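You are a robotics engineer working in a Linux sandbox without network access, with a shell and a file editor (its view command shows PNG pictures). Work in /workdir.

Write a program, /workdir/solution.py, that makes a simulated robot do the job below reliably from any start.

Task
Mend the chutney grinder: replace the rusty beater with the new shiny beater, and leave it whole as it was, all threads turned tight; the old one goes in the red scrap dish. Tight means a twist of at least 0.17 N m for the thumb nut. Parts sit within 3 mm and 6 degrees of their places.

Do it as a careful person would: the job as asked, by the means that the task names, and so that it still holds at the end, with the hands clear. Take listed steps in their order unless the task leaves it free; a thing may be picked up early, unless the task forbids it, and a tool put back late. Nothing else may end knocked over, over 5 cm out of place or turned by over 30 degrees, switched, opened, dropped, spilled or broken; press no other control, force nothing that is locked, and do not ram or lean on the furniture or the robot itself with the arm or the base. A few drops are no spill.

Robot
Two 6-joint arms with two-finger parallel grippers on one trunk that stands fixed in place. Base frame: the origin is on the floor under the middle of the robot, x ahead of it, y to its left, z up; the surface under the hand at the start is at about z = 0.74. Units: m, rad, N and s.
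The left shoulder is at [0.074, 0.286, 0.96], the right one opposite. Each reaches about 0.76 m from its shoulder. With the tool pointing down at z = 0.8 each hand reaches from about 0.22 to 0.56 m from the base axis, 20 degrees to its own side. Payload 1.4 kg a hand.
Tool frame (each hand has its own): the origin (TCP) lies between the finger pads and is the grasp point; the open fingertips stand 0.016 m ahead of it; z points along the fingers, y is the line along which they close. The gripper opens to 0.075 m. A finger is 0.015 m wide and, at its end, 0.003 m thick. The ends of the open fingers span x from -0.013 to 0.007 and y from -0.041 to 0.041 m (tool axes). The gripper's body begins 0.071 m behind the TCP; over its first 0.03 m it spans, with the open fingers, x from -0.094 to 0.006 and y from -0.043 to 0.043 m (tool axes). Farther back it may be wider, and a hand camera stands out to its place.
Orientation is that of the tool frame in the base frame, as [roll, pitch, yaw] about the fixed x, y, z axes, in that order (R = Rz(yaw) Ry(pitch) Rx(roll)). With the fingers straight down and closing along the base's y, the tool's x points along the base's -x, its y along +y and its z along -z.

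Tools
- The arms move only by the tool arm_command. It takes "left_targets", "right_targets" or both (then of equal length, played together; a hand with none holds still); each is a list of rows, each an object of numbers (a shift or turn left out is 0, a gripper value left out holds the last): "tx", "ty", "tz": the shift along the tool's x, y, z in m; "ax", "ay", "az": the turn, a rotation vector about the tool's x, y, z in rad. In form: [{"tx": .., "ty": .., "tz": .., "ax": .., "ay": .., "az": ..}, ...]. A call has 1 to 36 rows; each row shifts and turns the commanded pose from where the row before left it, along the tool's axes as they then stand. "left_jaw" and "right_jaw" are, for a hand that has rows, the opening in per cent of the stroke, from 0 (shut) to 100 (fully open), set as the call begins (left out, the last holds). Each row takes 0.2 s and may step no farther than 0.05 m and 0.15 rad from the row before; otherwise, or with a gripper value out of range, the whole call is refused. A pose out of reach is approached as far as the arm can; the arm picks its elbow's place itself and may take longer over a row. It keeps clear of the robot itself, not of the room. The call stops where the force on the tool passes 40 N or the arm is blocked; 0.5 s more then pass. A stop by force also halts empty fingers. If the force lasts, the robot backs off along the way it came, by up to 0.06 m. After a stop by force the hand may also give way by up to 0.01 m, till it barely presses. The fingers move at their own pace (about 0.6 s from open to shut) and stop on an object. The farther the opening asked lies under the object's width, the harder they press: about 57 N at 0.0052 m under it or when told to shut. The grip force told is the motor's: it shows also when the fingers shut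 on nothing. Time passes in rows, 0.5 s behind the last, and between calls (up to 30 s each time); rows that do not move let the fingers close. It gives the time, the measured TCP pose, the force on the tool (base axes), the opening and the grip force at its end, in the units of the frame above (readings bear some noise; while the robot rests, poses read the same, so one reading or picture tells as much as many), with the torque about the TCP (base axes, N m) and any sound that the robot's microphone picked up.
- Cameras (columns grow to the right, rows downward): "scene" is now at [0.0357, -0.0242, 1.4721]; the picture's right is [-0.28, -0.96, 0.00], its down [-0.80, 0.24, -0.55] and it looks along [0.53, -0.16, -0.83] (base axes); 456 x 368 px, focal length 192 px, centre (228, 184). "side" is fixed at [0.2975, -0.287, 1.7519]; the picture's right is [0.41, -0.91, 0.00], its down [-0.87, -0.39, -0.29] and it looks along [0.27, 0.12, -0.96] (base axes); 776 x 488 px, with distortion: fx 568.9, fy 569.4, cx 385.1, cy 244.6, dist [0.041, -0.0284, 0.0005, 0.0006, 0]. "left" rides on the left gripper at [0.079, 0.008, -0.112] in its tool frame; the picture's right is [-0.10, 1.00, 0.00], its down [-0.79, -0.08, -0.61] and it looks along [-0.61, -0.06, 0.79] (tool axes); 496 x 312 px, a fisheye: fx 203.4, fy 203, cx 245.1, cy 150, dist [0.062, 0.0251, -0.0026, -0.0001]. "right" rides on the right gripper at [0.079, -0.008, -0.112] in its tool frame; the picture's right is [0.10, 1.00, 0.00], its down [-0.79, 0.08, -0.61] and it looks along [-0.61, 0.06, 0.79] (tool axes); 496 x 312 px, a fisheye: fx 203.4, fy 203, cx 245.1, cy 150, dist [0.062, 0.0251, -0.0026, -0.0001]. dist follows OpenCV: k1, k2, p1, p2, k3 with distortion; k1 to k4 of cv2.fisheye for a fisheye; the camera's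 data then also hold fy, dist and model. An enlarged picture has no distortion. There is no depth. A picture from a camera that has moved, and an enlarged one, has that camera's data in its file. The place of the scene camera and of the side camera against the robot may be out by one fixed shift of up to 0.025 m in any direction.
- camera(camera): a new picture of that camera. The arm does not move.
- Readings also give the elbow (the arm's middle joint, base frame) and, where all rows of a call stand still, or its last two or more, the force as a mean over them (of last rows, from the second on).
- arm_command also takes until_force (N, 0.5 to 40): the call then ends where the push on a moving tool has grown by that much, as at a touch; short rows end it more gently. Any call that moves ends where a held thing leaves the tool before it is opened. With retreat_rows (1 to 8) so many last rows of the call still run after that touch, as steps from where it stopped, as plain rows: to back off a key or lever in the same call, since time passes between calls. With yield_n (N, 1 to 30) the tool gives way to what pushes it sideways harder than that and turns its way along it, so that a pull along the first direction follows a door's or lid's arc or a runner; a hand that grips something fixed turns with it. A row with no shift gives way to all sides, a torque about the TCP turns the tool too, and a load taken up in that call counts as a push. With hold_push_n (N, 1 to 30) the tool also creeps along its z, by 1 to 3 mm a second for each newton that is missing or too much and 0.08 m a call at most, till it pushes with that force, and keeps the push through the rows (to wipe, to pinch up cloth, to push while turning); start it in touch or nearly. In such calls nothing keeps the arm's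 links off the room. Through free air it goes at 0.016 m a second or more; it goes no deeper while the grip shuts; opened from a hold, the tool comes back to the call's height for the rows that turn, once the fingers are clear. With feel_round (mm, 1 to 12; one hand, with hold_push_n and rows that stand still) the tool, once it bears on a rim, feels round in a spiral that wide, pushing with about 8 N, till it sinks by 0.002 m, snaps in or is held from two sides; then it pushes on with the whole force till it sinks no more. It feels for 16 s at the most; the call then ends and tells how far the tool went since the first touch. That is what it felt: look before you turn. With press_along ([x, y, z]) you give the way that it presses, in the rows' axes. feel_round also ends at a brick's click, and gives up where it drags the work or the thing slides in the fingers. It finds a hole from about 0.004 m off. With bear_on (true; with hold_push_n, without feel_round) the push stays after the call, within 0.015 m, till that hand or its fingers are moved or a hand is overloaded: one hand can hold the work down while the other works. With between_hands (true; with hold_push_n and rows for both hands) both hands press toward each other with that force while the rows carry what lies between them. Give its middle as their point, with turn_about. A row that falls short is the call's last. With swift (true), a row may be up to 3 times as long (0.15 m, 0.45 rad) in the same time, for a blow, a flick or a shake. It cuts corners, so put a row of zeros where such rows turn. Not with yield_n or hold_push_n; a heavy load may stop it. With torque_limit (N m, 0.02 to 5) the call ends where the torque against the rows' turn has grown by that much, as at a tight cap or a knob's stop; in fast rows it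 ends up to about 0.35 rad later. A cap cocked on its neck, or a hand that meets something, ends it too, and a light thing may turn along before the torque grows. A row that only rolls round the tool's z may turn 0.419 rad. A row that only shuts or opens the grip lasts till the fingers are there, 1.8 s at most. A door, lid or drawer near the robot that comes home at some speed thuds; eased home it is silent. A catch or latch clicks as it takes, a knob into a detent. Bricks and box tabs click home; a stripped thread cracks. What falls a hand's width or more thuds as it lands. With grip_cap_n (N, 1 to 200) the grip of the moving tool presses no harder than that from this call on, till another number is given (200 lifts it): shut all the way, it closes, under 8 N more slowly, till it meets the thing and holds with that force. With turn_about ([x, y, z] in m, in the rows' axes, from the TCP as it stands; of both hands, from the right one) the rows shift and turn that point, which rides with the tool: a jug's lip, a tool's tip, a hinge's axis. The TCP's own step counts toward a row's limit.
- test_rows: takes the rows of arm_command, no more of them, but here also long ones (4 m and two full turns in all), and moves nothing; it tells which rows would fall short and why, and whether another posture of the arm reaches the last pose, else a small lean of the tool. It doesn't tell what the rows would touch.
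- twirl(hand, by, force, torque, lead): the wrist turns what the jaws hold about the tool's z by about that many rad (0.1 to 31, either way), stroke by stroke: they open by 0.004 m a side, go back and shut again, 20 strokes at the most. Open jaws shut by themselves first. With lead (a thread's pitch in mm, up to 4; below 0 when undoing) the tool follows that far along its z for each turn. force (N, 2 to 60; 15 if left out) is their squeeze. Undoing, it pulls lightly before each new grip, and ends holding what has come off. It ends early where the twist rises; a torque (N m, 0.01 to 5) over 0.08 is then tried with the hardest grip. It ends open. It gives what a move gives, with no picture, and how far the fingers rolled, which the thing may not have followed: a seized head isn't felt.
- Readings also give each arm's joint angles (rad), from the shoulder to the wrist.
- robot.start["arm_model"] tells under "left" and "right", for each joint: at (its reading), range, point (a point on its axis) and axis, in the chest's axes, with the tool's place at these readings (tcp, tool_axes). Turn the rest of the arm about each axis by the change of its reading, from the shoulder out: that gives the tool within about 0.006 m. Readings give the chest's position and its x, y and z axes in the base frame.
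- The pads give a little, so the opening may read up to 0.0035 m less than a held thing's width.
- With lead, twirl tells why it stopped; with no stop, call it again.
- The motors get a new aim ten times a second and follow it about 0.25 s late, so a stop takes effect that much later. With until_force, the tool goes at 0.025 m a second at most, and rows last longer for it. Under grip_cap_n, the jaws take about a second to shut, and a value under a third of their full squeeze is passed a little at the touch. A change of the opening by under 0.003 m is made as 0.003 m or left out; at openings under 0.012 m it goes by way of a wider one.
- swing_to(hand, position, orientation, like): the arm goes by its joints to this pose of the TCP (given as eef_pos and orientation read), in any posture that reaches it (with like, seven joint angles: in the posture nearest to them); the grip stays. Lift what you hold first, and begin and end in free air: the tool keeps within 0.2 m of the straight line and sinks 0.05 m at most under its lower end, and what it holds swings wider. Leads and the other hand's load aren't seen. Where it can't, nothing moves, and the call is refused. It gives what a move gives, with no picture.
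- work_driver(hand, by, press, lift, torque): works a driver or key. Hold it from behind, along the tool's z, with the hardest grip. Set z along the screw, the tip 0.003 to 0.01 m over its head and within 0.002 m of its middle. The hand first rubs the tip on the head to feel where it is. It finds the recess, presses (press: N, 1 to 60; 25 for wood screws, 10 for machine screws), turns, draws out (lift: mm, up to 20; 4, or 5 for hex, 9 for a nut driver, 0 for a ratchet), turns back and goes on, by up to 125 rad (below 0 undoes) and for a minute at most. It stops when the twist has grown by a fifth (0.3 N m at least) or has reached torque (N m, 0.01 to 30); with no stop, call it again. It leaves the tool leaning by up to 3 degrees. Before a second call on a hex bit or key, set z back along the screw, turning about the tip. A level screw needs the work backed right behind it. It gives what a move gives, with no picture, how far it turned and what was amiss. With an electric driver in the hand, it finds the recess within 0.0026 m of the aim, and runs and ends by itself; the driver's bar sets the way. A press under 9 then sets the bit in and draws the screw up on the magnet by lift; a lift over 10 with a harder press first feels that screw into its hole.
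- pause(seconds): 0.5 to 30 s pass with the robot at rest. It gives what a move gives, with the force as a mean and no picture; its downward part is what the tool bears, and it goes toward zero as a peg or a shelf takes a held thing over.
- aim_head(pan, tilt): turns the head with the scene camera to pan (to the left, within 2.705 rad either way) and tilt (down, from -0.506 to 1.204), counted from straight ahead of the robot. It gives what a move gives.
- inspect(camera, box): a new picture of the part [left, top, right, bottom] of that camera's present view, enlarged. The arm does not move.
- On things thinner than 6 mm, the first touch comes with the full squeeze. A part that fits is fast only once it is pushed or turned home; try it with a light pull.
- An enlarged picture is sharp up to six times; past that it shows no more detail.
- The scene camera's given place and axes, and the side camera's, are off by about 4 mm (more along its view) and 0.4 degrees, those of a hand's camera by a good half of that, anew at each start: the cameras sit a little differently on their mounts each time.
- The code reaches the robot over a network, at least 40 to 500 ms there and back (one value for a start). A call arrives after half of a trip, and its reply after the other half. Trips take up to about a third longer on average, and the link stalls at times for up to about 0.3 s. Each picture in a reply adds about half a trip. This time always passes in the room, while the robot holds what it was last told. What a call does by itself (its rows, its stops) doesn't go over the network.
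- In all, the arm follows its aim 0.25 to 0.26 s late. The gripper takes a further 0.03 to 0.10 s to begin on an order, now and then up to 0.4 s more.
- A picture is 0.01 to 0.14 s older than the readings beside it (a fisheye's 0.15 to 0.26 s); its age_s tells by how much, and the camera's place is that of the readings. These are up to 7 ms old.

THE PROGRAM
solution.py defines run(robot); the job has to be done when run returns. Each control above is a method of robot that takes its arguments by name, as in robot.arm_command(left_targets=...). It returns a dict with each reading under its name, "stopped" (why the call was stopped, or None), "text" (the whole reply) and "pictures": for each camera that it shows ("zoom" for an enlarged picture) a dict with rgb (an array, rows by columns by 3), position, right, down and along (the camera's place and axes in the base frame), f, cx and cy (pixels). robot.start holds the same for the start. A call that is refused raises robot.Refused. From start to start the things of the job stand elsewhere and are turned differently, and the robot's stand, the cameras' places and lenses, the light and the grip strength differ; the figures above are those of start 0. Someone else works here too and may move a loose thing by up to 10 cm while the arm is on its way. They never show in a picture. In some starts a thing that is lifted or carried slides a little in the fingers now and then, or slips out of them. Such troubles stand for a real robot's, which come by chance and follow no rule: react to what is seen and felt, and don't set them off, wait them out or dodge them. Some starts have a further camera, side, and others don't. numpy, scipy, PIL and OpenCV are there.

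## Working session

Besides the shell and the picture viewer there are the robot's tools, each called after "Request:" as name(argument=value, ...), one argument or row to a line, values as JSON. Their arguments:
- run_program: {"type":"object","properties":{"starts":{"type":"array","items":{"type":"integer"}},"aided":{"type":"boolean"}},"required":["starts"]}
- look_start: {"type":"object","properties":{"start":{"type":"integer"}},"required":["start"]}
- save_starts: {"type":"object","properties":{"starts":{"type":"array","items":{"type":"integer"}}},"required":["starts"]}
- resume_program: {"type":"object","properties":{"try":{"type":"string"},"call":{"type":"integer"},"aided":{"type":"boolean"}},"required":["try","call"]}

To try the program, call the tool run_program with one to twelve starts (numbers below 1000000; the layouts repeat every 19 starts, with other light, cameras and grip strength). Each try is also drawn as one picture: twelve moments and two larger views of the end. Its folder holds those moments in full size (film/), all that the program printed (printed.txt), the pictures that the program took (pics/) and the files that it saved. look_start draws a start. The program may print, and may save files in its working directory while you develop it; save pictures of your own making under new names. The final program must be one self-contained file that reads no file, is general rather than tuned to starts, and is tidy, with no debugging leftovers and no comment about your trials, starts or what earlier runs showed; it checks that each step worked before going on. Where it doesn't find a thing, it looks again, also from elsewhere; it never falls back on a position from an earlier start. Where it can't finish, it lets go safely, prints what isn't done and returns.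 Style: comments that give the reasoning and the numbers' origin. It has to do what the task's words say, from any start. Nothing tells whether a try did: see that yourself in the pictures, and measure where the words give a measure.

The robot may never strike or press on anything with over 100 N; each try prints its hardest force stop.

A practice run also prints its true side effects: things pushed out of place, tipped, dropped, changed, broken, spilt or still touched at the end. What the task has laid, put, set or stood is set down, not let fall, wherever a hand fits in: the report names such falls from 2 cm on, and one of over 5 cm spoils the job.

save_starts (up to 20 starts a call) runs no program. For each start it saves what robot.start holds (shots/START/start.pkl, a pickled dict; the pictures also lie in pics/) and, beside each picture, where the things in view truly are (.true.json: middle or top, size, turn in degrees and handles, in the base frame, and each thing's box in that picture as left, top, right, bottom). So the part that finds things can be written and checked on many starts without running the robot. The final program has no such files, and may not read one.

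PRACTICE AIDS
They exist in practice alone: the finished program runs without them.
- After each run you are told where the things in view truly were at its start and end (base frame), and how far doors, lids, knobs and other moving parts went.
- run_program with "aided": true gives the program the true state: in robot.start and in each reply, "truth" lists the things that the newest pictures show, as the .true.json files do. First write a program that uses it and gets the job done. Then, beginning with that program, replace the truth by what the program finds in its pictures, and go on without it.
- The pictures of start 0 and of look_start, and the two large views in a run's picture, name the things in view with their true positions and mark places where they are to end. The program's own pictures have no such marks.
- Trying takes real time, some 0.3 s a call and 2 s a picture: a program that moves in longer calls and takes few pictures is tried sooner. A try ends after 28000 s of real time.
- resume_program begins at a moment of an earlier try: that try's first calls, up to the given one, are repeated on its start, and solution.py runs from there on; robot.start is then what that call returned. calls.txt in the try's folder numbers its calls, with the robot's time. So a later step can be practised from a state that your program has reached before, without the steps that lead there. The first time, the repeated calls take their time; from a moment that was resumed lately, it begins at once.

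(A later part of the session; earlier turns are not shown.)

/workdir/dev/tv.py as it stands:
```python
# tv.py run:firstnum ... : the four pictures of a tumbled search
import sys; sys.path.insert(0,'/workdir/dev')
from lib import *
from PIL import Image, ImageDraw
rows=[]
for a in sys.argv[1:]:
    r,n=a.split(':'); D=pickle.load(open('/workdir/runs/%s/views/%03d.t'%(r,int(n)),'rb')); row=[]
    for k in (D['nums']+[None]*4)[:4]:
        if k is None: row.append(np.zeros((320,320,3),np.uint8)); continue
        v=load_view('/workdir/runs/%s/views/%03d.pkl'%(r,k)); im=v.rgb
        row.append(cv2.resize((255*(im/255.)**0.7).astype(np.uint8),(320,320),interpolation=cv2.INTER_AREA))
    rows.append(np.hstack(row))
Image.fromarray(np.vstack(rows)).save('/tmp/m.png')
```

```bash
cd /workdir; for s in 0 1 2 3 4 5 9 11; do echo == $s; grep -E "^(TUM|PLAN|NOTE DROP)" runs/055_start$s/out.txt | cut -c1-170 | grep -v "out .*fit 0.00"; done
```

```text
== 0
NOTE DROP thumb nut 0.1 [ 0.4102 -0.1096  0.89  ] 0.024052593990128334
TUM thumb nut v40 IN [ 0.4214 -0.1177  0.8011] tilt 91 fit 0.56 true [0.424, -0.113, 0.798] 90 [-3. -5.  3.]
PLAN cost 0.10 yaw -1.44 lean -0.60 side -0.06 w 0.0228 room -1.7 margin 0.48 [ 0.4227 -0.1244  0.8092]
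TUM thumb nut v44 IN [ 0.4302 -0.1112  0.8007] tilt 89 fit 0.56 true [0.433, -0.106, 0.798] 90 [-3. -5.  3.]
PLAN cost 0.10 yaw -1.42 lean -0.60 side 0.14 w 0.0228 room -1.7 margin 0.49 [ 0.4301 -0.1181  0.8087]
TUM thumb nut v48 IN [ 0.4338 -0.1059  0.8007] tilt 89 fit 0.56 true [0.436, -0.101, 0.798] 90 [-2. -5.  3.]
PLAN cost 0.07 yaw -1.40 lean -0.60 side 0.04 w 0.0228 room -1.3 margin 0.50 [ 0.4346 -0.1126  0.8088]
TUM thumb nut v52 IN [ 0.4349 -0.1035  0.8007] tilt 89 fit 0.57 true [0.438, -0.099, 0.798] 90 [-3. -4.  3.]
PLAN cost 0.08 yaw -1.39 lean -0.60 side -0.04 w 0.0228 room -0.8 margin 0.51 [ 0.4365 -0.11    0.8088]
TUM thumb nut v56 IN [ 0.4421 -0.096   0.8001] tilt 90 fit 0.56 true [0.445, -0.091, 0.798] 90 [-3. -5.  2.]
PLAN cost 0.11 yaw -1.34 lean -0.60 side 0.13 w 0.0228 room -1.1 margin 0.54 [ 0.4426 -0.1029  0.8082]
TUM thumb nut v60 IN [ 0.4435 -0.093   0.8001] tilt 91 fit 0.52 true [0.446, -0.088, 0.798] 90 [-2. -5.  2.]
PLAN cost 0.12 yaw -1.34 lean -0.60 side 0.17 w 0.0228 room -1.1 margin 0.54 [ 0.4437 -0.0999  0.8081]
TUM thumb nut v64 IN [ 0.4465 -0.0876  0.8006] tilt 90 fit 0.51 true [0.449, -0.083, 0.798] 90 [-2. -5.  3.]
PLAN cost 0.11 yaw -1.32 lean -0.60 side -0.12 w 0.0228 room -1.2 margin 0.45 [ 0.4491 -0.0939  0.8087]
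TUM thumb nut v68 IN [ 0.4144 -0.0859  0.7953] tilt 0 fit 0.00 true [0.451, -0.079, 0.798] 90 [-37.  -7.  -3.]
TUM thumb nut v76 IN [ 0.448  -0.0844  0.801 ] tilt 90 fit 0.48 true [0.451, -0.079, 0.798] 90 [-3. -5.  3.]
PLAN cost 0.08 yaw -1.29 lean -0.60 side 0.04 w 0.0228 room -1.5 margin 0.57 [ 0.4495 -0.0909  0.8091]
TUM thumb nut v80 IN [ 0.4144 -0.0859  0.7953] tilt 0 fit 0.00 true [0.452, -0.078, 0.798] 90 [-38.  -8.  -3.]
TUM thumb nut v88 IN [ 0.4144 -0.0859  0.7953] tilt 0 fit 0.00 true [0.452, -0.078, 0.798] 90 [-38.  -8.  -3.]
== 1
NOTE DROP thumb nut 0.25 [ 0.4022 -0.1311  0.8919] 0.04154676881767199
TUM thumb nut v40 IN [ 0.4053 -0.1128  0.7958] tilt 179 fit 0.81 true [0.409, -0.115, 0.795] 180 [-4.  2.  1.]
PLAN cost 0.84 yaw -1.31 lean -0.60 side -0.01 w 0.0228 room -1.1 margin 0.61 [ 0.4071 -0.1193  0.8039]
TUM thumb nut v44 IN [ 0.4055 -0.1117  0.7957] tilt 179 fit 0.82 true [0.409, -0.114, 0.795] 180 [-3.  2.  1.]
PLAN cost 0.84 yaw -1.14 lean -0.60 side -0.01 w 0.0228 room -0.5 margin 0.61 [ 0.4084 -0.1178  0.8038]
TUM thumb nut v48 IN [ 0.4057 -0.1115  0.7955] tilt 179 fit 0.82 true [0.409, -0.113, 0.795] 180 [-3.  1.  1.]
PLAN cost 0.84 yaw -1.14 lean -0.60 side -0.01 w 0.0228 room -0.7 margin 0.61 [ 0.4085 -0.1176  0.8036]
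TUM thumb nut v52 IN [ 0.4055 -0.1107  0.7957] tilt 179 fit 0.82 true [0.409, -0.113, 0.795] 180 [-3.  2.  1.]
PLAN cost 0.84 yaw -1.16 lean -0.60 side -0.01 w 0.0228 room -0.5 margin 0.63 [ 0.4083 -0.1169  0.8038]
TUM thumb nut v56 IN [ 0.4054 -0.11    0.7957] tilt 179 fit 0.81 true [0.409, -0.112, 0.795] 180 [-4.  2.  1.]
PLAN cost 0.90 yaw 1.02 lean 0.90 side -0.01 w 0.0228 room -0.0 margin 0.60 [ 0.4013 -0.1164  0.8031]
TUM thumb nut v60 IN [ 0.398  -0.1165  0.7955] tilt 180 fit 0.79 true [0.402, -0.119, 0.795] 180 [-4.  3.  0.]
PLAN cost 0.90 yaw 0.92 lean 0.90 side -0.00 w 0.0228 room -0.2 margin 0.52 [ 0.3934 -0.1225  0.8028]
TUM thumb nut v64 IN [ 0.3933 -0.1201  0.7956] tilt 180 fit 0.81 true [0.397, -0.123, 0.795] 180 [-4.  3.  1.]
PLAN cost 0.84 yaw -1.07 lean -0.60 side 0.00 w 0.0228 room -1.1 margin 0.58 [ 0.3965 -0.1261  0.8037]
TUM thumb nut v68 IN [ 0.3934 -0.1195  0.7957] tilt 180 fit 0.81 true [0.397, -0.122, 0.795] 180 [-4.  3.  1.]
PLAN cost 0.91 yaw 1.39 lean 0.90 side -0.00 w 0.0228 room -0.2 margin 0.72 [ 0.392 -0.127  0.803]
TUM thumb nut v72 IN [ 0.3842 -0.1262  0.7957] tilt 180 fit 0.81 true [0.388, -0.129, 0.795] 180 [-4.  3.  1.]
PLAN cost 1.06 yaw -0.48 lean 0.50 side -0.01 w 0.0228 room 3.9 margin 0.98 [ 0.3805 -0.1243  0.8054]
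TUM thumb nut v76 IN [ 0.3847 -0.1265  0.7958] tilt 180 fit 0.81 true [0.388, -0.129, 0.795] 180 [-3.  2.  1.]
PLAN cost 1.15 yaw -0.64 lean 0.30 side -0.00 w 0.0228 room 4.8 margin 0.90 [ 0.383  -0.1252  0.8061]
== 2
NOTE DROP collar 0.15 [ 0.4587 -0.0865  0.8904] 0.0022788363694256717
TUM collar v45 IN [ 0.4611 -0.0857  0.8166] tilt 179 fit 0.80 true [0.464, -0.087, 0.813] 0 [-3.  1.  4.]
NOTE DROP thumb nut 0.95 [ 0.4414 -0.0991  0.902 ] 0.02578225265827673
TUM thumb nut v67 IN [ 0.462  -0.0836  0.797 ] tilt 0 fit 0.00 true [0.434, -0.099, 0.798] 90 [28. 15. -1.]
TUM thumb nut v75 IN [ 0.462  -0.0836  0.797 ] tilt 0 fit 0.00 true [0.434, -0.1, 0.798] 90 [28. 16. -1.]
== 3
NOTE DROP collar 0.25 [ 0.41   -0.117   0.8914] 0.02997436882851018
TUM collar v47 IN [ 0.4126 -0.1182  0.7915] tilt 177 fit 0.79 true [0.415, -0.119, 0.791] 0 [-2.  1.  1.]
PLAN cost 0.08 yaw 1.27 lean 0.80 side 0.00 w 0.0186 room 0.2 margin 0.86 [ 0.4106 -0.1248  0.8022]
TUM collar v51 IN [ 0.4047 -0.126   0.7914] tilt 180 fit 0.77 true [0.407, -0.126, 0.791] 0 [-2.  0.  0.]
PLAN cost 0.02 yaw -0.34 lean 0.10 side -0.00 w 0.0186 room -0.7 margin 0.76 [ 0.4046 -0.1259  0.8028]
TUM collar v55 IN [ 0.4045 -0.1254  0.7926] tilt 1 fit 0.79 true [0.407, -0.126, 0.791] 0 [-2.  1.  2.]
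PLAN cost 0.04 yaw -1.42 lean -0.30 side 0.01 w 0.0186 room -0.7 margin 0.34 [ 0.4051 -0.1294  0.8031]
TUM collar v59 IN [ 0.4046 -0.125   0.7923] tilt 2 fit 0.78 true [0.407, -0.125, 0.791] 0 [-2. -0.  1.]
PLAN cost 0.06 yaw 0.67 lean 0.70 side -0.03 w 0.0186 room -0.5 margin 0.68 [ 0.3998 -0.1286  0.8032]
TUM collar v63 IN [ 0.393 -0.137  0.794] tilt 2 fit 0.77 true [0.395, -0.137, 0.793] 1 [-2. -0.  1.]
PLAN cost 0.05 yaw -0.07 lean 0.20 side -0.01 w 0.0186 room 8.1 margin 0.92 [ 0.3919 -0.1368  0.8045]
TUM collar v67 IN [ 0.3996 -0.1214  0.7928] tilt 1 fit 0.81 true [0.402, -0.122, 0.791] 0 [-2.  1.  2.]
PLAN cost 0.04 yaw -1.24 lean -0.40 side 0.00 w 0.0186 room -0.4 margin 0.55 [ 0.4012 -0.1261  0.803 ]
TUM collar v71 IN [ 0.3999 -0.1212  0.7926] tilt 1 fit 0.81 true [0.402, -0.121, 0.791] 0 [-2. -0.  2.]
PLAN cost 0.04 yaw -1.26 lean -0.40 side 0.00 w 0.0186 room -0.7 margin 0.53 [ 0.4014 -0.126   0.8031]
TUM collar v75 IN [ 0.3996 -0.1208  0.793 ] tilt 1 fit 0.82 true [0.402, -0.121, 0.791] 0 [-2.  0.  2.]
PLAN cost 0.03 yaw -0.81 lean -0.30 side 0.00 w 0.0186 room -0.7 margin 0.54 [ 0.4024 -0.1237  0.8031]
TUM collar v79 IN [ 0.3993 -0.1202  0.7918] tilt 179 fit 0.81 true [0.402, -0.121, 0.791] 0 [-3.  1.  1.]
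PLAN cost 0.06 yaw 0.82 lean 0.70 side -0.01 w 0.0186 room -0.3 margin 0.70 [ 0.3952 -0.1245  0.8028]
TUM collar v83 IN [ 0.3948 -0.1268  0.7937] tilt 2 fit 0.77 true [0.397, -0.127, 0.792] 1 [-2.  0.  2.]
PLAN cost 0.03 yaw -0.56 lean 0.30 side -0.03 w 0.0186 room 1.4 margin 0.87 [ 0.3931 -0.1254  0.8041]
== 4
NOTE DROP rusty beater 0.1 [ 0.4303 -0.1088  0.9062] 0.027578031770872678
TUM rusty beater v48 IN [ 0.4233 -0.0986  0.7999] tilt 19 fit 0.71 true [0.424, -0.098, 0.799] 18 [-1. -1.  1.]
PLAN cost 0.05 yaw -0.27 lean 0.50 side -0.10 w 0.0169 room 5.0 margin 0.98 [ 0.4187 -0.096   0.8124]
TUM rusty beater v54 out [ 0.5473 -0.1875  0.7509] tilt 0 fit 0.81 true [0.549, -0.187, 0.749] 0 [-2. -1.  2.]
NOTE DROP thumb nut 0.85 [ 0.3768 -0.1217  0.9017] 0.046109484736091666
TUM thumb nut v71 IN [ 0.3791 -0.0927  0.8017] tilt 89 fit 0.63 true [0.38, -0.091, 0.798] 90 [-1. -2.  4.]
PLAN cost 0.26 yaw -0.84 lean -0.50 side 0.53 w 0.0228 room -2.6 margin 0.82 [ 0.3796 -0.1002  0.8116]
TUM thumb nut v75 IN [ 0.3797 -0.0909  0.8012] tilt 89 fit 0.61 true [0.381, -0.09, 0.798] 90 [-1. -1.  3.]
PLAN cost 0.44 yaw 2.30 lean 0.30 side -0.00 w 0.0228 room -1.5 margin 0.23 [ 0.3811 -0.0925  0.8116]
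TUM thumb nut v79 IN [ 0.4102 -0.0899  0.796 ] tilt 0 fit 0.00 true [0.369, -0.103, 0.802] 112 [41. 13. -6.]
TUM thumb nut v87 IN [ 0.3702 -0.1053  0.8037] tilt 118 fit 0.62 true [0.371, -0.104, 0.802] 121 [-1. -1.  2.]
PLAN cost 0.41 yaw -0.91 lean -0.40 side 0.05 w 0.0228 room 1.6 margin 0.66 [ 0.3729 -0.1096  0.813 ]
TUM thumb nut v91 IN [ 0.3694 -0.1051  0.8013] tilt 122 fit 0.62 true [0.37, -0.104, 0.8] 123 [-1. -1.  1.]
PLAN cost 0.40 yaw -0.89 lean -0.50 side 0.07 w 0.0228 room 0.9 margin 0.63 [ 0.3727 -0.1101  0.81  ]
TUM thumb nut v95 IN [ 0.3694 -0.1053  0.8014] tilt 123 fit 0.61 true [0.37, -0.104, 0.8] 124 [-1. -1.  1.]
PLAN cost 0.40 yaw -0.89 lean -0.50 side 0.06 w 0.0228 room 1.1 margin 0.61 [ 0.3728 -0.1102  0.8101]
TUM thumb nut v99 IN [ 0.3691 -0.1051  0.8013] tilt 123 fit 0.63 true [0.37, -0.104, 0.8] 125 [-1. -1.  1.]
PLAN cost 0.36 yaw -0.87 lean -0.60 side 0.05 w 0.0228 room 0.0 margin 0.52 [ 0.3732 -0.1106  0.8094]
TUM thumb nut v103 IN [ 0.3689 -0.1053  0.8012] tilt 124 fit 0.64 true [0.37, -0.104, 0.799] 126 [-1. -1.  2.]
PLAN cost 0.42 yaw -0.87 lean -0.50 side 0.05 w 0.0228 room 0.4 margin 0.59 [ 0.3724 -0.1101  0.8099]
TUM thumb nut v107 IN [ 0.3688 -0.1053  0.8011] tilt 125 fit 0.63 true [0.37, -0.104, 0.799] 127 [-1. -1.  2.]
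PLAN cost 0.43 yaw -0.89 lean -0.50 side 0.06 w 0.0228 room 1.4 margin 0.62 [ 0.3721 -0.1103  0.8099]
TUM thumb nut v111 IN [ 0.3686 -0.1053  0.8015] tilt 126 fit 0.63 true [0.369, -0.104, 0.799] 128 [-0. -1.  3.]
PLAN cost 0.45 yaw -0.91 lean -0.50 side 0.11 w 0.0228 room 1.0 margin 0.70 [ 0.3715 -0.1105  0.8102]
TUM thumb nut v115 IN [ 0.3681 -0.1051  0.8013] tilt 127 fit 0.64 true [0.369, -0.104, 0.799] 129 [-1. -1.  2.]
PLAN cost 0.45 yaw -0.89 lean -0.50 side 0.08 w 0.0228 room 1.2 margin 0.64 [ 0.3713 -0.1102  0.8101]
== 5
NOTE DROP thumb nut 0.2 [ 0.404  -0.1076  0.8907] 0.021056418424969473
TUM thumb nut v40 IN [ 0.4151 -0.1236  0.8022] tilt 138 fit 0.68 true [0.416, -0.115, 0.799] 140 [-1. -9.  3.]
PLAN cost 0.54 yaw 1.06 lean 0.90 side 0.00 w 0.0228 room -0.9 margin 0.75 [ 0.4114 -0.1302  0.8095]
TUM thumb nut v44 IN [ 0.4067 -0.1317  0.8016] tilt 143 fit 0.73 true [0.407, -0.122, 0.799] 144 [ -0. -10.   3.]
PLAN cost 0.59 yaw 1.08 lean 0.90 side 0.03 w 0.0228 room -1.5 margin 0.73 [ 0.4033 -0.1385  0.8089]
TUM thumb nut v48 IN [ 0.4023 -0.1351  0.8008] tilt 146 fit 0.75 true [0.403, -0.126, 0.799] 146 [-1. -9.  2.]
PLAN cost 0.65 yaw 1.18 lean 0.90 side 0.12 w 0.0228 room -1.0 margin 0.77 [ 0.4002 -0.1425  0.8081]
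TUM thumb nut v52 IN [ 0.4018 -0.135   0.8   ] tilt 154 fit 0.80 true [0.402, -0.126, 0.798] 154 [-0. -9.  2.]
PLAN cost 0.73 yaw 1.26 lean 0.90 side 0.14 w 0.0228 room -1.0 margin 0.71 [ 0.4005 -0.1426  0.8073]
TUM thumb nut v56 IN [ 0.3999 -0.1324  0.7959] tilt 179 fit 0.84 true [0.4, -0.122, 0.795] 180 [ -0. -10.   1.]
PLAN cost 1.16 yaw -0.28 lean 0.30 side -0.01 w 0.0228 room 5.6 margin 0.88 [ 0.3979 -0.1317  0.8062]
TUM thumb nut v60 IN [ 0.3996 -0.1314  0.7968] tilt 180 fit 0.84 true [0.4, -0.122, 0.795] 180 [-0. -9.  2.]
PLAN cost 1.01 yaw -0.30 lean 0.60 side -0.00 w 0.0228 room 3.8 margin 1.00 [ 0.3948 -0.1299  0.8061]
TUM thumb nut v64 IN [ 0.3872 -0.1365  0.797 ] tilt 180 fit 0.81 true [0.387, -0.127, 0.795] 180 [  0. -10.   2.]
PLAN cost 1.16 yaw -0.28 lean 0.30 side -0.01 w 0.0228 room 9.6 margin 0.91 [ 0.3852 -0.1359  0.8073]
TUM thumb nut v68 IN [ 0.3876 -0.1366  0.7975] tilt 180 fit 0.79 true [0.388, -0.127, 0.795] 180 [ -0. -10.   2.]
PLAN cost 1.16 yaw -0.30 lean 0.30 side -0.01 w 0.0228 room 10.0 margin 0.90 [ 0.3855 -0.1359  0.8078]
TUM thumb nut v72 IN [ 0.3878 -0.1369  0.7973] tilt 180 fit 0.80 true [0.388, -0.127, 0.795] 180 [ -0. -10.   2.]
PLAN cost 1.16 yaw -0.32 lean 0.30 side -0.00 w 0.0228 room 9.7 margin 0.90 [ 0.3858 -0.1362  0.8077]
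TUM thumb nut v76 IN [ 0.3875 -0.1367  0.7976] tilt 180 fit 0.79 true [0.388, -0.127, 0.795] 180 [ -0. -10.   3.]
PLAN cost 1.15 yaw -0.40 lean 0.30 side -0.00 w 0.0228 room 9.4 margin 0.88 [ 0.3855 -0.1358  0.8079]
== 9
NOTE DROP thumb nut 0.9 [ 0.3904 -0.1161  0.9015] 0.039250596017148004
TUM thumb nut v58 IN [ 0.4145 -0.0851  0.7961] tilt 0 fit 0.00 true [0.413, -0.114, 0.798] 90 [ 1. 29. -2.]
TUM thumb nut v66 IN [ 0.4145 -0.0851  0.7961] tilt 0 fit 0.00 true [0.412, -0.114, 0.798] 90 [ 2. 29. -2.]
== 11
NOTE DROP collar 0.1 [ 0.3518 -0.2664  0.8999] 0.18820841991868367
TUM collar v57 out [ 0.3569 -0.2619  0.749 ] tilt 0 fit 0.85 true [0.36, -0.261, 0.749] 0 [-3. -1.  0.]
NOTE DROP thumb nut 1.0 [ 0.3845 -0.1078  0.8868] 0.03395437839514063
TUM thumb nut v69 IN [ 0.3929 -0.0952  0.7998] tilt 89 fit 0.57 true [0.395, -0.094, 0.798] 90 [-2. -1.  2.]
PLAN cost 0.19 yaw -0.55 lean 0.70 side -0.05 w 0.0228 room -2.6 margin 0.85 [ 0.388  -0.0917  0.8084]
TUM thumb nut v73 IN [ 0.3878 -0.0999  0.7997] tilt 89 fit 0.54 true [0.39, -0.099, 0.798] 90 [-2. -1.  2.]
PLAN cost 0.22 yaw -0.57 lean 0.80 side 0.32 w 0.0228 room -2.7 margin 0.69 [ 0.3807 -0.0984  0.8084]
TUM thumb nut v77 IN [ 0.3896 -0.0994  0.8002] tilt 89 fit 0.55 true [0.391, -0.098, 0.798] 90 [-1. -1.  2.]
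PLAN cost 0.20 yaw -0.57 lean 0.90 side 0.39 w 0.0228 room -2.3 margin 0.62 [ 0.3816 -0.0977  0.8088]
TUM thumb nut v81 IN [ 0.3913 -0.0988  0.8005] tilt 89 fit 0.57 true [0.393, -0.097, 0.798] 90 [-2. -2.  2.]
PLAN cost 0.24 yaw -0.56 lean 0.90 side 0.53 w 0.0228 room -2.5 margin 0.49 [ 0.3828 -0.098   0.8104]
TUM thumb nut v85 IN [ 0.4127 -0.089   0.7961] tilt 0 fit 0.00 true [0.404, -0.091, 0.798] 90 [ 9.  2. -2.]
TUM thumb nut v93 IN [ 0.4127 -0.089   0.7961] tilt 0 fit 0.00 true [0.404, -0.091, 0.798] 90 [ 9.  2. -2.]
```

```bash
cd /workdir && for a in "0 40" "1 40" "3 63" "5 64" "11 69" "4 87"; do set -- $a; echo "== $a"; grep -A16 "^TUM.* v$2 " runs/055_start$1/out.txt | grep -v "view" | cut -c1-230 | sed -e 's/  */ /g' | head -11; done; sed -n 1,85p src/p5_shapes.py
```

```text
== 0 40
TUM thumb nut v40 IN [ 0.4214 -0.1177 0.8011] tilt 91 fit 0.56 true [0.424, -0.113, 0.798] 90 [-3. -5. 3.]
PLAN cost 0.10 yaw -1.44 lean -0.60 side -0.06 w 0.0228 room -1.7 margin 0.48 [ 0.4227 -0.1244 0.8092]
 . r t493.4 n1 {'swing': 1} [ 0.4429 -0.0984 0.8895] e [-0.3 0.9 -1.7] [0.2 0. 0.5] F [ 3. 1.2 -1.3] T [ 0. -0.01 0.05] w 0.0391 g 0.0 
 . r t497.2 n15 {'jaw': 43.73} [ 0.4221 -0.1244 0.8634] e [-0.6 0. 14.2] [0.5 0.2 0. ] F [-3. -0.6 -0.8] T [0.07 0. 0. ] w 0.033 g 0.1 ['stopped in row 15 (right hand): the force on the tool passed its limit at 40 N (the r
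 . r t498.2 n1 {'swing': 1} [ 0.4223 -0.1243 0.8636] e [0.2 0.1 0.1] [ 0. -0.1 -0.1] F [-1.4 -0.4 -0.1] T [-0.04 0. -0.02] w 0.033 g 0.1 
 . r t499.4 n2 {'jaw': 43.73} [ 0.4222 -0.1232 0.861 ] e [-0.5 1.2 11.8] [ 1.9 0.2 -0.3] F [-1.2 -4.8 10.9] T [-0.2 -0.24 -0.13] w 0.0328 g 0.0 
 . r t500.8 n2 [ 0.422 -0.1195 0.863 ] e [-0.7 4.9 38.8] [ 6.5 0.2 -0.4] F [-4.7 -0.7 0.7] T [0.08 0.02 0.02] w 0.033 g 0.1 ['stopped in row 2 (right hand): the force on the tool passed its limit at 40 N (the readings are f
 . r t501.8 n1 {'swing': 1} [ 0.422 -0.1202 0.8632] e [ 0. -0.7 0.2] [-0.1 -0. -0. ] F [-0.7 -0.6 -0.8] T [ 0.01 0.02 -0.01] w 0.033 g 0.0 
 . r t504.7 n11 [ 0.4235 -0.1121 0.8629] e [ 0.7 12.3 53.7] [12.9 0.2 -0.4] F [-4.7 -2.8 6.6] T [-0.09 -0.13 -0.13] w 0.033 g 0.0 ['stopped in row 11 (right hand): the force on the tool passed its limit at 40 N (the readings 
 . r t505.7 n1 {'swing': 1} [ 0.4236 -0.1121 0.8644] e [ 0.2 -0. 1.4] [ 0.3 -0.1 -0.1] F [-3.4 -0.4 -0.4] T [ 0. -0.04 0.01] w 0.033 g 0.0 
 . r t507.1 n3 [ 0.4232 -0.1112 0.9023] e [-0.2 0.9 -0.7] [ 0.2 0.1 -0. ] F [ 1.3 -0.3 -2.3] T [ 0.02 -0.06 0.01] w 0.033 g 0.1 
== 1 40
TUM thumb nut v40 IN [ 0.4053 -0.1128 0.7958] tilt 179 fit 0.81 true [0.409, -0.115, 0.795] 180 [-4. 2. 1.]
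PLAN cost 0.84 yaw -1.31 lean -0.60 side -0.01 w 0.0228 room -1.1 margin 0.61 [ 0.4071 -0.1193 0.8039]
 . r t470.8 n1 {'swing': 1} [ 0.4216 -0.0891 0.8705] e [ 0.9 -0.8 0.1] [-0. -0.4 0.3] F [-0.7 0.4 0.8] T [-0.03 -0.03 0.02] w 0.0389 g 0.0 
 . r t474.1 n13 {'jaw': 43.73} [ 0.4065 -0.1185 0.8583] e [-0.6 0.8 14.4] [ 2.3 0.7 -0.6] F [ 1.3 -10.6 17.5] T [-0.56 0.23 0.3 ] w 0.033 g 0.3 
 . r t475.4 n2 [ 0.4018 -0.1158 0.8603] e [-5.3 3.4 41.4] [ 6.4 3.8 -2.1] F [-0.9 -1.2 5.8] T [-0.1 -0.05 -0.05] w 0.0328 g 0.1 ['stopped in row 2 (right hand): the force on the tool passed its limit at 44 N (the readings a
 . r t476.3 n1 {'swing': 1} [ 0.4014 -0.1157 0.8614] e [-0.4 0.1 1.1] [0.1 0.1 0. ] F [ 2.5 -0.5 1. ] T [-0.09 -0.05 -0.02] w 0.033 g 0.0 
 . r t478.9 n11 [ 0.3997 -0.1086 0.8624] e [-7.4 10.7 58.6] [11.5 4.5 -1.8] F [ 2.4 -2.9 7.2] T [-0.35 -0.2 -0.16] w 0.0328 g 0.0 ['stopped in row 9 (right hand): the force on the tool passed its limit at 40 N (the readings 
 . r t479.8 n1 {'swing': 1} [ 0.3995 -0.1084 0.864 ] e [-0.2 0.2 1.6] [ 0.4 0.1 -0.1] F [-3.4 -0.5 0.3] T [ 0. -0.02 -0.03] w 0.033 g 0.0 
 . r t481.2 n3 [ 0.3997 -0.108 0.9016] e [-0. 0.6 -0.9] [0.4 0.1 0. ] F [ 2.4 0. -2.3] T [-0.02 -0.03 0.02] w 0.033 g 0.0 
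 . r t482.5 n3 {'jaw': 51.73} [ 0.3997 -0.1084 0.9024] e [-0. 0.2 -0. ] [ 0.1 -0.3 -0.1] F [ 3.5 -0.7 -1.2] T [0.04 0.01 0.01] w 0.0389 g 0.1 
 . r t483.8 n3 [ 0.3998 -0.1089 0.9405] e [ 0.1 -0.3 -2. ] [ 0.1 -0.1 -0. ] F [ 0.6 0.3 -2.3] T [ 0.02 -0.05 -0.02] w 0.0389 g 0.0 
== 3 63
TUM collar v63 IN [ 0.393 -0.137 0.794] tilt 2 fit 0.77 true [0.395, -0.137, 0.793] 1 [-2. -0. 1.]
PLAN cost 0.05 yaw -0.07 lean 0.20 side -0.01 w 0.0186 room 8.1 margin 0.92 [ 0.3919 -0.1368 0.8045]
 . r t741.0 n1 {'swing': 1} [ 0.4211 -0.0838 0.874 ] e [ 0.8 -0.1 0.5] [-0.3 -0.3 0.7] F [0. 0. 0.3] T [-0.01 -0.04 0.03] w 0.035 g 0.1 
 . r t744.0 n11 {'jaw': 38.13} [ 0.3922 -0.1362 0.8466] e [0.3 0.6 2.1] [ 0.3 0. -0.3] F [-1.8 -1.6 1. ] T [-0.04 0.06 0.01] w 0.029 g 0.1 
 . r t745.2 n2 [ 0.3926 -0.1309 0.8251] e [0.7 5.9 5.6] [ 1.5 -0.1 0. ] F [-2.4 3.3 10.7] T [-0.36 -0.27 -0.01] w 0.0287 g 0.0 
 . r t746.8 n4 [ 0.3887 -0.1311 0.8161] e [-3.2 5.7 11.6] [1.5 0.7 0.1] F [-3.2 3.4 27.7] T [-0.54 -0.48 -0.06] w 0.0276 g 0.2 
 . r t748.0 n2 [ 0.3889 -0.1322 0.814 ] e [-3. 4.6 9.5] [1.7 0.9 0.1] F [-9.6 6.3 34.1] T [-0.99 -1.16 -0.08] w 0.0273 g 0.0 
 . r t749.2 n2 [ 0.3894 -0.1325 0.8141] e [-2.5 4.3 9.6] [1.7 1.2 0. ] F [-12.5 7.1 33.7] T [-1.07 -1.45 -0.11] w 0.0273 g 0.1 
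 . r t750.4 n2 [ 0.3894 -0.1324 0.8141] e [-2.5 4.4 9.6] [1.7 1.2 0. ] F [-11.5 7.2 32.9] T [-1.06 -1.37 -0.05] w 0.0273 g 0.0 
 . r t752.2 n3 {'jaw': 0.0} [ 0.395 -0.1274 0.807 ] e [3.1 9.4 2.5] [4.3 0.6 0.5] F [-5.5 5.1 18.7] T [-0.37 -0.7 0.04] w 0.0 g 43.7 
 . r t758.3 n3 {'jaw': 38.13} [ 0.3969 -0.131 0.8097] e [5. 5.8 5.2] [ 2.3 -0.2 4. ] F [-7. 7.6 22.7] T [-1.2 -1.11 0.68] w 0.0189 g 0.0 
== 5 64
TUM thumb nut v64 IN [ 0.3872 -0.1365 0.797 ] tilt 180 fit 0.81 true [0.387, -0.127, 0.795] 180 [ 0. -10. 2.]
PLAN cost 1.16 yaw -0.28 lean 0.30 side -0.01 w 0.0228 room 9.6 margin 0.91 [ 0.3852 -0.1359 0.8073]
 . r t689.5 n1 {'swing': 1} [ 0.4372 -0.0998 0.8911] e [-1.3 0.6 -1.3] [0.2 0.3 0.4] F [-3.9 -2.4 -0.4] T [0.08 0.01 0.02] w 0.0389 g 0.2 
 . r t691.9 n9 {'jaw': 43.73} [ 0.3865 -0.1359 0.8485] e [ 1.4 -0. 1.1] [-0. 0. -0.3] F [ 0.3 -0.7 0.9] T [-0.05 0.03 -0.03] w 0.0331 g 0.1 
 . r t692.9 n2 [ 0.3878 -0.1317 0.831 ] e [2.6 4.2 8.7] [ 1.1 -0.5 -0.2] F [-0.2 1.1 19.6] T [ 0.11 -0.03 -0.01] w 0.0324 g 0.0 
 . r t694.3 n4 [ 0.3844 -0.1331 0.8237] e [-0.7 2.8 16.4] [0.7 0.3 0.1] F [-4.9 -2.6 39.3] T [ 0.66 -0.37 -0.11] w 0.032 g 0.0 
 . r t695.0 n2 [ 0.3876 -0.1309 0.8308] e [ 2.4 5. 23.4] [ 1.4 -0.5 0.2] F [-2.3 -0.1 15.4] T [ 0.07 -0.02 -0.01] w 0.0324 g 0.1 ['stopped in row 2 (right hand): the force on the tool passed its limit at 48 N (the readings a
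 . r t696.4 n3 {'jaw': 0.0} [ 0.3924 -0.12 0.8313] e [ 4.8 10.9 0.6] [ 2.5 -1.3 0.2] F [-1.1 2.4 12.8] T [ 0.12 -0.07 0.01] w 0.0 g 39.1 
 . r t697.8 n3 {'jaw': 43.73} [ 0.3883 -0.1307 0.831 ] e [0.7 0.2 0.2] [ 0.4 -0.1 0.1] F [-2.7 -0.6 15.9] T [ 0.05 -0.35 -0.04] w 0.032 g 0.2 
 . r t698.6 n1 {'swing': 1} [ 0.3883 -0.1296 0.8322] e [0.8 1.3 1.4] [ 0.2 -0.1 0.3] F [-3.9 -1.9 2.2] T [ 0.07 -0.09 0.04] w 0.0328 g 0.0 
 . r t699.8 n3 [ 0.3874 -0.1302 0.8693] e [-0.1 0.7 -1.4] [0.1 0.3 0.2] F [ 0.9 0.7 -1.8] T [ 0.03 -0.04 0.06] w 0.0331 g 0.1 
== 11 69
TUM thumb nut v69 IN [ 0.3929 -0.0952 0.7998] tilt 89 fit 0.57 true [0.395, -0.094, 0.798] 90 [-2. -1. 2.]
PLAN cost 0.19 yaw -0.55 lean 0.70 side -0.05 w 0.0228 room -2.6 margin 0.85 [ 0.388 -0.0917 0.8084]
 . r t679.1 n1 {'swing': 1} [ 0.4254 -0.0873 0.8698] e [0.6 0.5 0.5] [-0. -0.3 0.2] F [-1.6 -1.3 0.3] T [-0.04 -0.02 0.04] w 0.0389 g 0.1 
 . r t682.9 n16 {'jaw': 43.73} [ 0.3883 -0.0927 0.8498] e [ 0.3 -1. 1.4] [0. 0.3 0. ] F [-0.1 -0.7 1.5] T [-0.03 0.03 0.01] w 0.0331 g 0.1 
 . r t683.9 n2 [ 0.3951 -0.0894 0.8309] e [7.1 2.3 7.5] [ 0.6 -2. 0. ] F [1.4 0.1 6.7] T [-0.06 0.25 0. ] w 0.0328 g 0.0 
 . r t685.3 n4 [ 0.4053 -0.0888 0.8214] e [17.3 2.9 13. ] [-0.1 -4.6 0.3] F [ 2.1 2.6 14.6] T [-0.29 0.73 -0.09] w 0.0328 g 0.1 
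 . r t686.3 n2 [ 0.4039 -0.0907 0.8203] e [15.9 1. 11.8] [-0.5 -5.9 0.4] F [ 3. 2.9 19.8] T [-0.3 1.03 -0.1 ] w 0.0325 g 0.1 
 . r t687.3 n2 [ 0.4043 -0.0912 0.8206] e [16.3 0.5 12.1] [-0.4 -6.1 0.3] F [ 2.5 4.7 18.9] T [-0.33 1. -0.17] w 0.0325 g 0.0 
 . r t688.3 n2 [ 0.4046 -0.091 0.821 ] e [16.6 0.7 12.5] [-0.3 -6.1 0.3] F [ 3.4 4.7 17. ] T [-0.4 0.89 -0.16] w 0.0325 g 0.0 
 . r t689.7 n3 {'jaw': 0.0} [ 0.4047 -0.089 0.8195] e [16.8 2.7 11.1] [ 0.6 -6.5 -0.2] F [ 0.6 3.2 16.4] T [-0.11 0.03 0.04] w 0.018 g 53.1 
 . r t691.1 n3 {'jaw': 43.73} [ 0.4055 -0.0863 0.8192] e [17.6 5.4 10.7] [ 1.6 -6.4 -0.1] F [ 1.9 3.3 14.4] T [-0.19 0.67 -0.16] w 0.0322 g 0.1 
== 4 87
TUM thumb nut v87 IN [ 0.3702 -0.1053 0.8037] tilt 118 fit 0.62 true [0.371, -0.104, 0.802] 121 [-1. -1. 2.]
PLAN cost 0.41 yaw -0.91 lean -0.40 side 0.05 w 0.0228 room 1.6 margin 0.66 [ 0.3729 -0.1096 0.813 ]
 . r t916.3 n1 {'swing': 1} [ 0.4218 -0.092 0.8668] e [ 0.4 -1.2 1. ] [-0.2 -0. 0.3] F [-0.6 -0.2 1.4] T [-0.07 0.02 0.01] w 0.0389 g 0.0 
 . r t919.2 n11 {'jaw': 43.73} [ 0.3734 -0.1091 0.8581] e [0.5 0.4 5.1] [ 0.4 -0.1 0.2] F [ 0.8 -1.5 6. ] T [-0.15 -0.02 0.09] w 0.033 g 0.0 
 . r t920.3 n2 [ 0.3729 -0.1012 0.8489] e [ 0.1 8.3 21. ] [ 4. 1. -1.2] F [ 6.3 -4.6 26. ] T [-1.09 -0.15 0.3 ] w 0.0327 g 0.0 
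 . r t921.7 n4 [ 0.3722 -0.0937 0.8528] e [-0.7 15.8 39.8] [ 7.2 2.7 -2.7] F [-0.2 -1.6 10.9] T [-0.54 -0.07 0.22] w 0.0327 g 0.1 ['stopped in row 4 (right hand): the force on the tool passed its limit at 42 N (the readings a
 . r t922.6 n1 {'swing': 1} [ 0.3718 -0.093 0.8545] e [-0.4 0.7 1.7] [ 0.4 0.2 -0.1] F [ 2.6 -0.1 0.3] T [0.02 0.05 0.03] w 0.033 g 0.1 
 . r t923.9 n3 [ 0.3721 -0.0938 0.8924] e [-0.1 -0.1 -0.4] [ 0.2 0.2 -0.1] F [ 1. -0.1 -1.4] T [ 0.05 0. -0.01] w 0.033 g 0.0 
 . r t925.3 n3 {'jaw': 51.73} [ 0.3732 -0.0942 0.8929] e [ 1. -0.5 0.2] [ 0.3 0.2 -0.3] F [-2. -0.2 -0.6] T [ 0.03 -0.02 -0.02] w 0.0389 g 0.2 
 . r t926.6 n3 [ 0.372 -0.094 0.9314] e [-0.2 -0.2 -1.3] [ 0.2 0.3 -0.2] F [-0.4 -0.2 -2. ] T [-0.01 -0.05 -0.04] w 0.0389 g 0.1 
 . r t927.6 n1 {'swing': 1} [ 0.372 -0.0938 0.9313] e [-0.2 -0. -1.4] [ 0.3 0.3 -0.2] F [ 0.1 -0.1 -1.8] T [-0.02 -0.02 0. ] w 0.0389 g 0.2 
# ---------------------------------------------------------------- the things' shapes
# All sizes are in metres and were measured from enlarged pictures taken all round each thing.

def oblong(x0, x1, half_width, z):
    """Three sides of a rectangle, open toward x0."""
    return [(x0, half_width, z), (x1, half_width, z), (x1, -half_width, z), (x0, -half_width, z)]


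def rounded_square(half_x, half_y, radius, z):
    corners = [np.array([sx * (half_x - radius), sy * (half_y - radius), z]) + radius * heading(i * np.pi / 2 + a)
               for i, (sx, sy) in enumerate(((1, 1), (-1, 1), (-1, -1), (1, -1))) for a in np.linspace(0, np.pi / 2, 7)]
    return corners + corners[:1]


def add_nut(shape, z):
    return shape.ring(0.010, z + 0.018).ring(0.0118, z + 0.016).ring(0.0118, z + 0.0045, False).cylinder(
        0.0118, z + 0.0045, z + 0.016)


def add_bush(shape, radius, z, height):
    """The collar and the beater's hub: a tube with an 8.7 mm bore and chamfered edges."""
    top = z + height
    shape.ring(radius, top - 0.0008).ring(0.00435, top - 0.0012).ring(0.005, top + 0.0002)
    return shape.cylinder(radius, z, top - 0.0008)


def add_blades(shape):
    """Two flat bars, 68 x 8 x 3 mm; the low one lies along x."""
    for quarter in range(4):
        z, spin = (0.0035, 0.0085)[quarter % 2], rot_z(quarter * np.pi / 2)
        shape.path(oblong(0.009, 0.0338, 0.0038, z + 0.0008) @ spin.T)
        shape.path(oblong(0.009, 0.0338, 0.0038, z - 0.0010) @ spin.T, False)
    shape.block((-0.034, -0.0039, 0.002), (0.034, 0.0039, 0.0044))
    return shape.block((-0.0039, -0.034, 0.007), (0.0039, 0.034, 0.0094))


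def add_underside(shape, radius):
    """The rim and the bore's chamfer at a part's foot."""
    return shape.ring(radius, 0.0002, False).ring(0.005, -0.0002, False)


def add_stud(shape, bare_from, tip):
    return shape.ring(0.003, tip).ring(0.004, tip - 0.0013).cylinder(0.004, bare_from, tip - 0.0013)


def add_lid(shape, z):
    """The clear lid shows by its rim, the inside of its dark gasket, the tab (along x) and the fin."""
    shape.ring(0.0622, z + 0.0084).ring(0.0506, z + 0.0056)
    shape.path(oblong(0.062, 0.096, 0.015, z + 0.009))
    for y in (0.007, -0.007):
        shape.path([(-0.018, y, z + 0.034), (0.018, y, z + 0.034)], False)
    return shape


def add_jar(shape, z):
    """The rim, the loop of the handle (along x), the foot and the body."""
    shape.ring(0.0575, z + RIM)
    for y in (0.0105, -0.0105):
        shape.path([(0.062, y, z + 0.1065), (0.108, y, z + 0.1065), (0.114, y, z + 0.101)])
        shape.path([(0.114, y, z + 0.101), (0.102, y, z + 0.052), (0.094, y, z + 0.043), (0.068, y, z + 0.04)], False)
    return shape.ring(0.0695, z + 0.004, False).cylinder(0.0695, z + 0.002, z + 0.008).cylinder(0.055, z + 0.06, z + 0.104)


RIM, LID_SEAT, STUD_FOOT = 0.109, 0.104, 0.048      # heights in the jar: rim, lid's foot, flange under the beater
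MOUTH_RADIUS, FLANGE_HEIGHT = 0.054, 0.003          # the flange stands that high over the jar's floor
STUD_HEIGHT, BEATER_HEIGHT, COLLAR_HEIGHT, NUT_HEIGHT = 0.0385, 0.018, 0.010, 0.018
FLOOR = 0.004                           # of the tray and of the dish, over the table

NUT = add_underside(add_nut(Shape(0.001), 0), 0.008)
COLLAR = add_underside(add_bush(Shape(0.001), 0.010, 0, COLLAR_HEIGHT), 0.010)
COLLAR_ON_STUD = add_stud(add_bush(Shape(0.001), 0.010, 0, COLLAR_HEIGHT), COLLAR_HEIGHT, STUD_HEIGHT - BEATER_HEIGHT)
BEATER = add_underside(add_blades(add_bush(Shape(0.0013, 36, np.pi), 0.009, 0, BEATER_HEIGHT)), 0.009)
BEATER_ON_STUD = add_stud(add_blades(add_bush(Shape(0.0013, 36, np.pi), 0.009, 0, BEATER_HEIGHT)),
                          BEATER_HEIGHT, STUD_HEIGHT)
STUD = add_stud(Shape(0.0008), 0, STUD_HEIGHT).ring(0.010, 0).cylinder(0.010, -0.005, 0)
LID = add_lid(Shape(0.003, 90), 0).ring(0.0546, 0.0044)
LID_ON_JAR = add_jar(add_lid(Shape(0.003, 90), 0), -LID_SEAT)
CLOSED_JAR = add_jar(add_lid(Shape(0.003, 90), LID_SEAT), 0)
OPEN_JAR = add_jar(Shape(0.003, 90), 0)
for edge in (0.00675, -0.00675):        # without the lid's tab over it, the flat of the handle's top shows too
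    OPEN_JAR.path([(0.064, edge, 0.1065), (0.104, edge, 0.1065)])
TRAY = Shape(0.006, 45, np.pi).path(rounded_square(0.125, 0.1175, 0.02, 0.011))
DISH = Shape(0.003, 18, np.pi / 2).path(rounded_square(0.0525, 0.0525, 0.013, 0.022))
```

```bash
cd /workdir && python3 dev/tv.py 055_start0:40 055_start2:67 055_start9:58 055_start5:64 && grep -n "def clearance" -A32 src/p6_bench.py
```

```text
311:    def clearance(self, poses, opening, ignoring=(), touching=False):
312-        """The least distance between the hand, with what it holds, and all else, over these poses.
313-
314-        `touching` allows the fingers and what they hold down onto the bench.
315-        """
316-        posts, body = self.bench.posts([self.held, *ignoring]), body_points(opening)
317-        outline = np.r_[body, finger_points(opening)]
318-        if self.held:
319-            outline = np.r_[outline, self.hold.p + self.held.outline @ self.hold.R.T]
320-        least = np.inf
321-        for p, R in poses:
322-            points = p + outline @ R.T
323-            least = min(least, room_between(points, posts), points[:, 1].min() - self.bench.limit,
324-                        points[:len(body) if touching else None, 2].min() - TABLE_Z)
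325-        return least
326-
327-    def best_of(self, plans, opening, ignoring=(), least=0.001):
328-        """The plan with most room less its cost, or None. 0.3 rad for each joint and 12 mm all round is ample."""
329-        best, best_worth = None, -np.inf
330-        plans = [plan._replace(cost=plan.cost + 0.03 * np.linalg.norm(turn_of(self.R.T @ plan.R))) for plan in plans]
331-        for plan in sorted(plans, key=lambda plan: plan.cost):
332-            room = min(self.margin(plan.p, plan.R) / 0.3, 1)
333-            if room > 0 and room - plan.cost > best_worth:
334-                room = min(room, (self.clearance([(plan.p, plan.R)], opening, ignoring, True) - least) / 0.012)
335-                if room > 0 and room - plan.cost > best_worth:
336-                    best, best_worth = plan, room - plan.cost
337-            if 1 - plan.cost <= best_worth:
338-                break
339-        return best
340-
341-    def drawn_in(self, p, R, margin):
342-        """The pose, moved toward the shoulder as far as it takes to leave the joints this margin."""
343-        for pull in np.arange(0, 0.1, 0.002):
```

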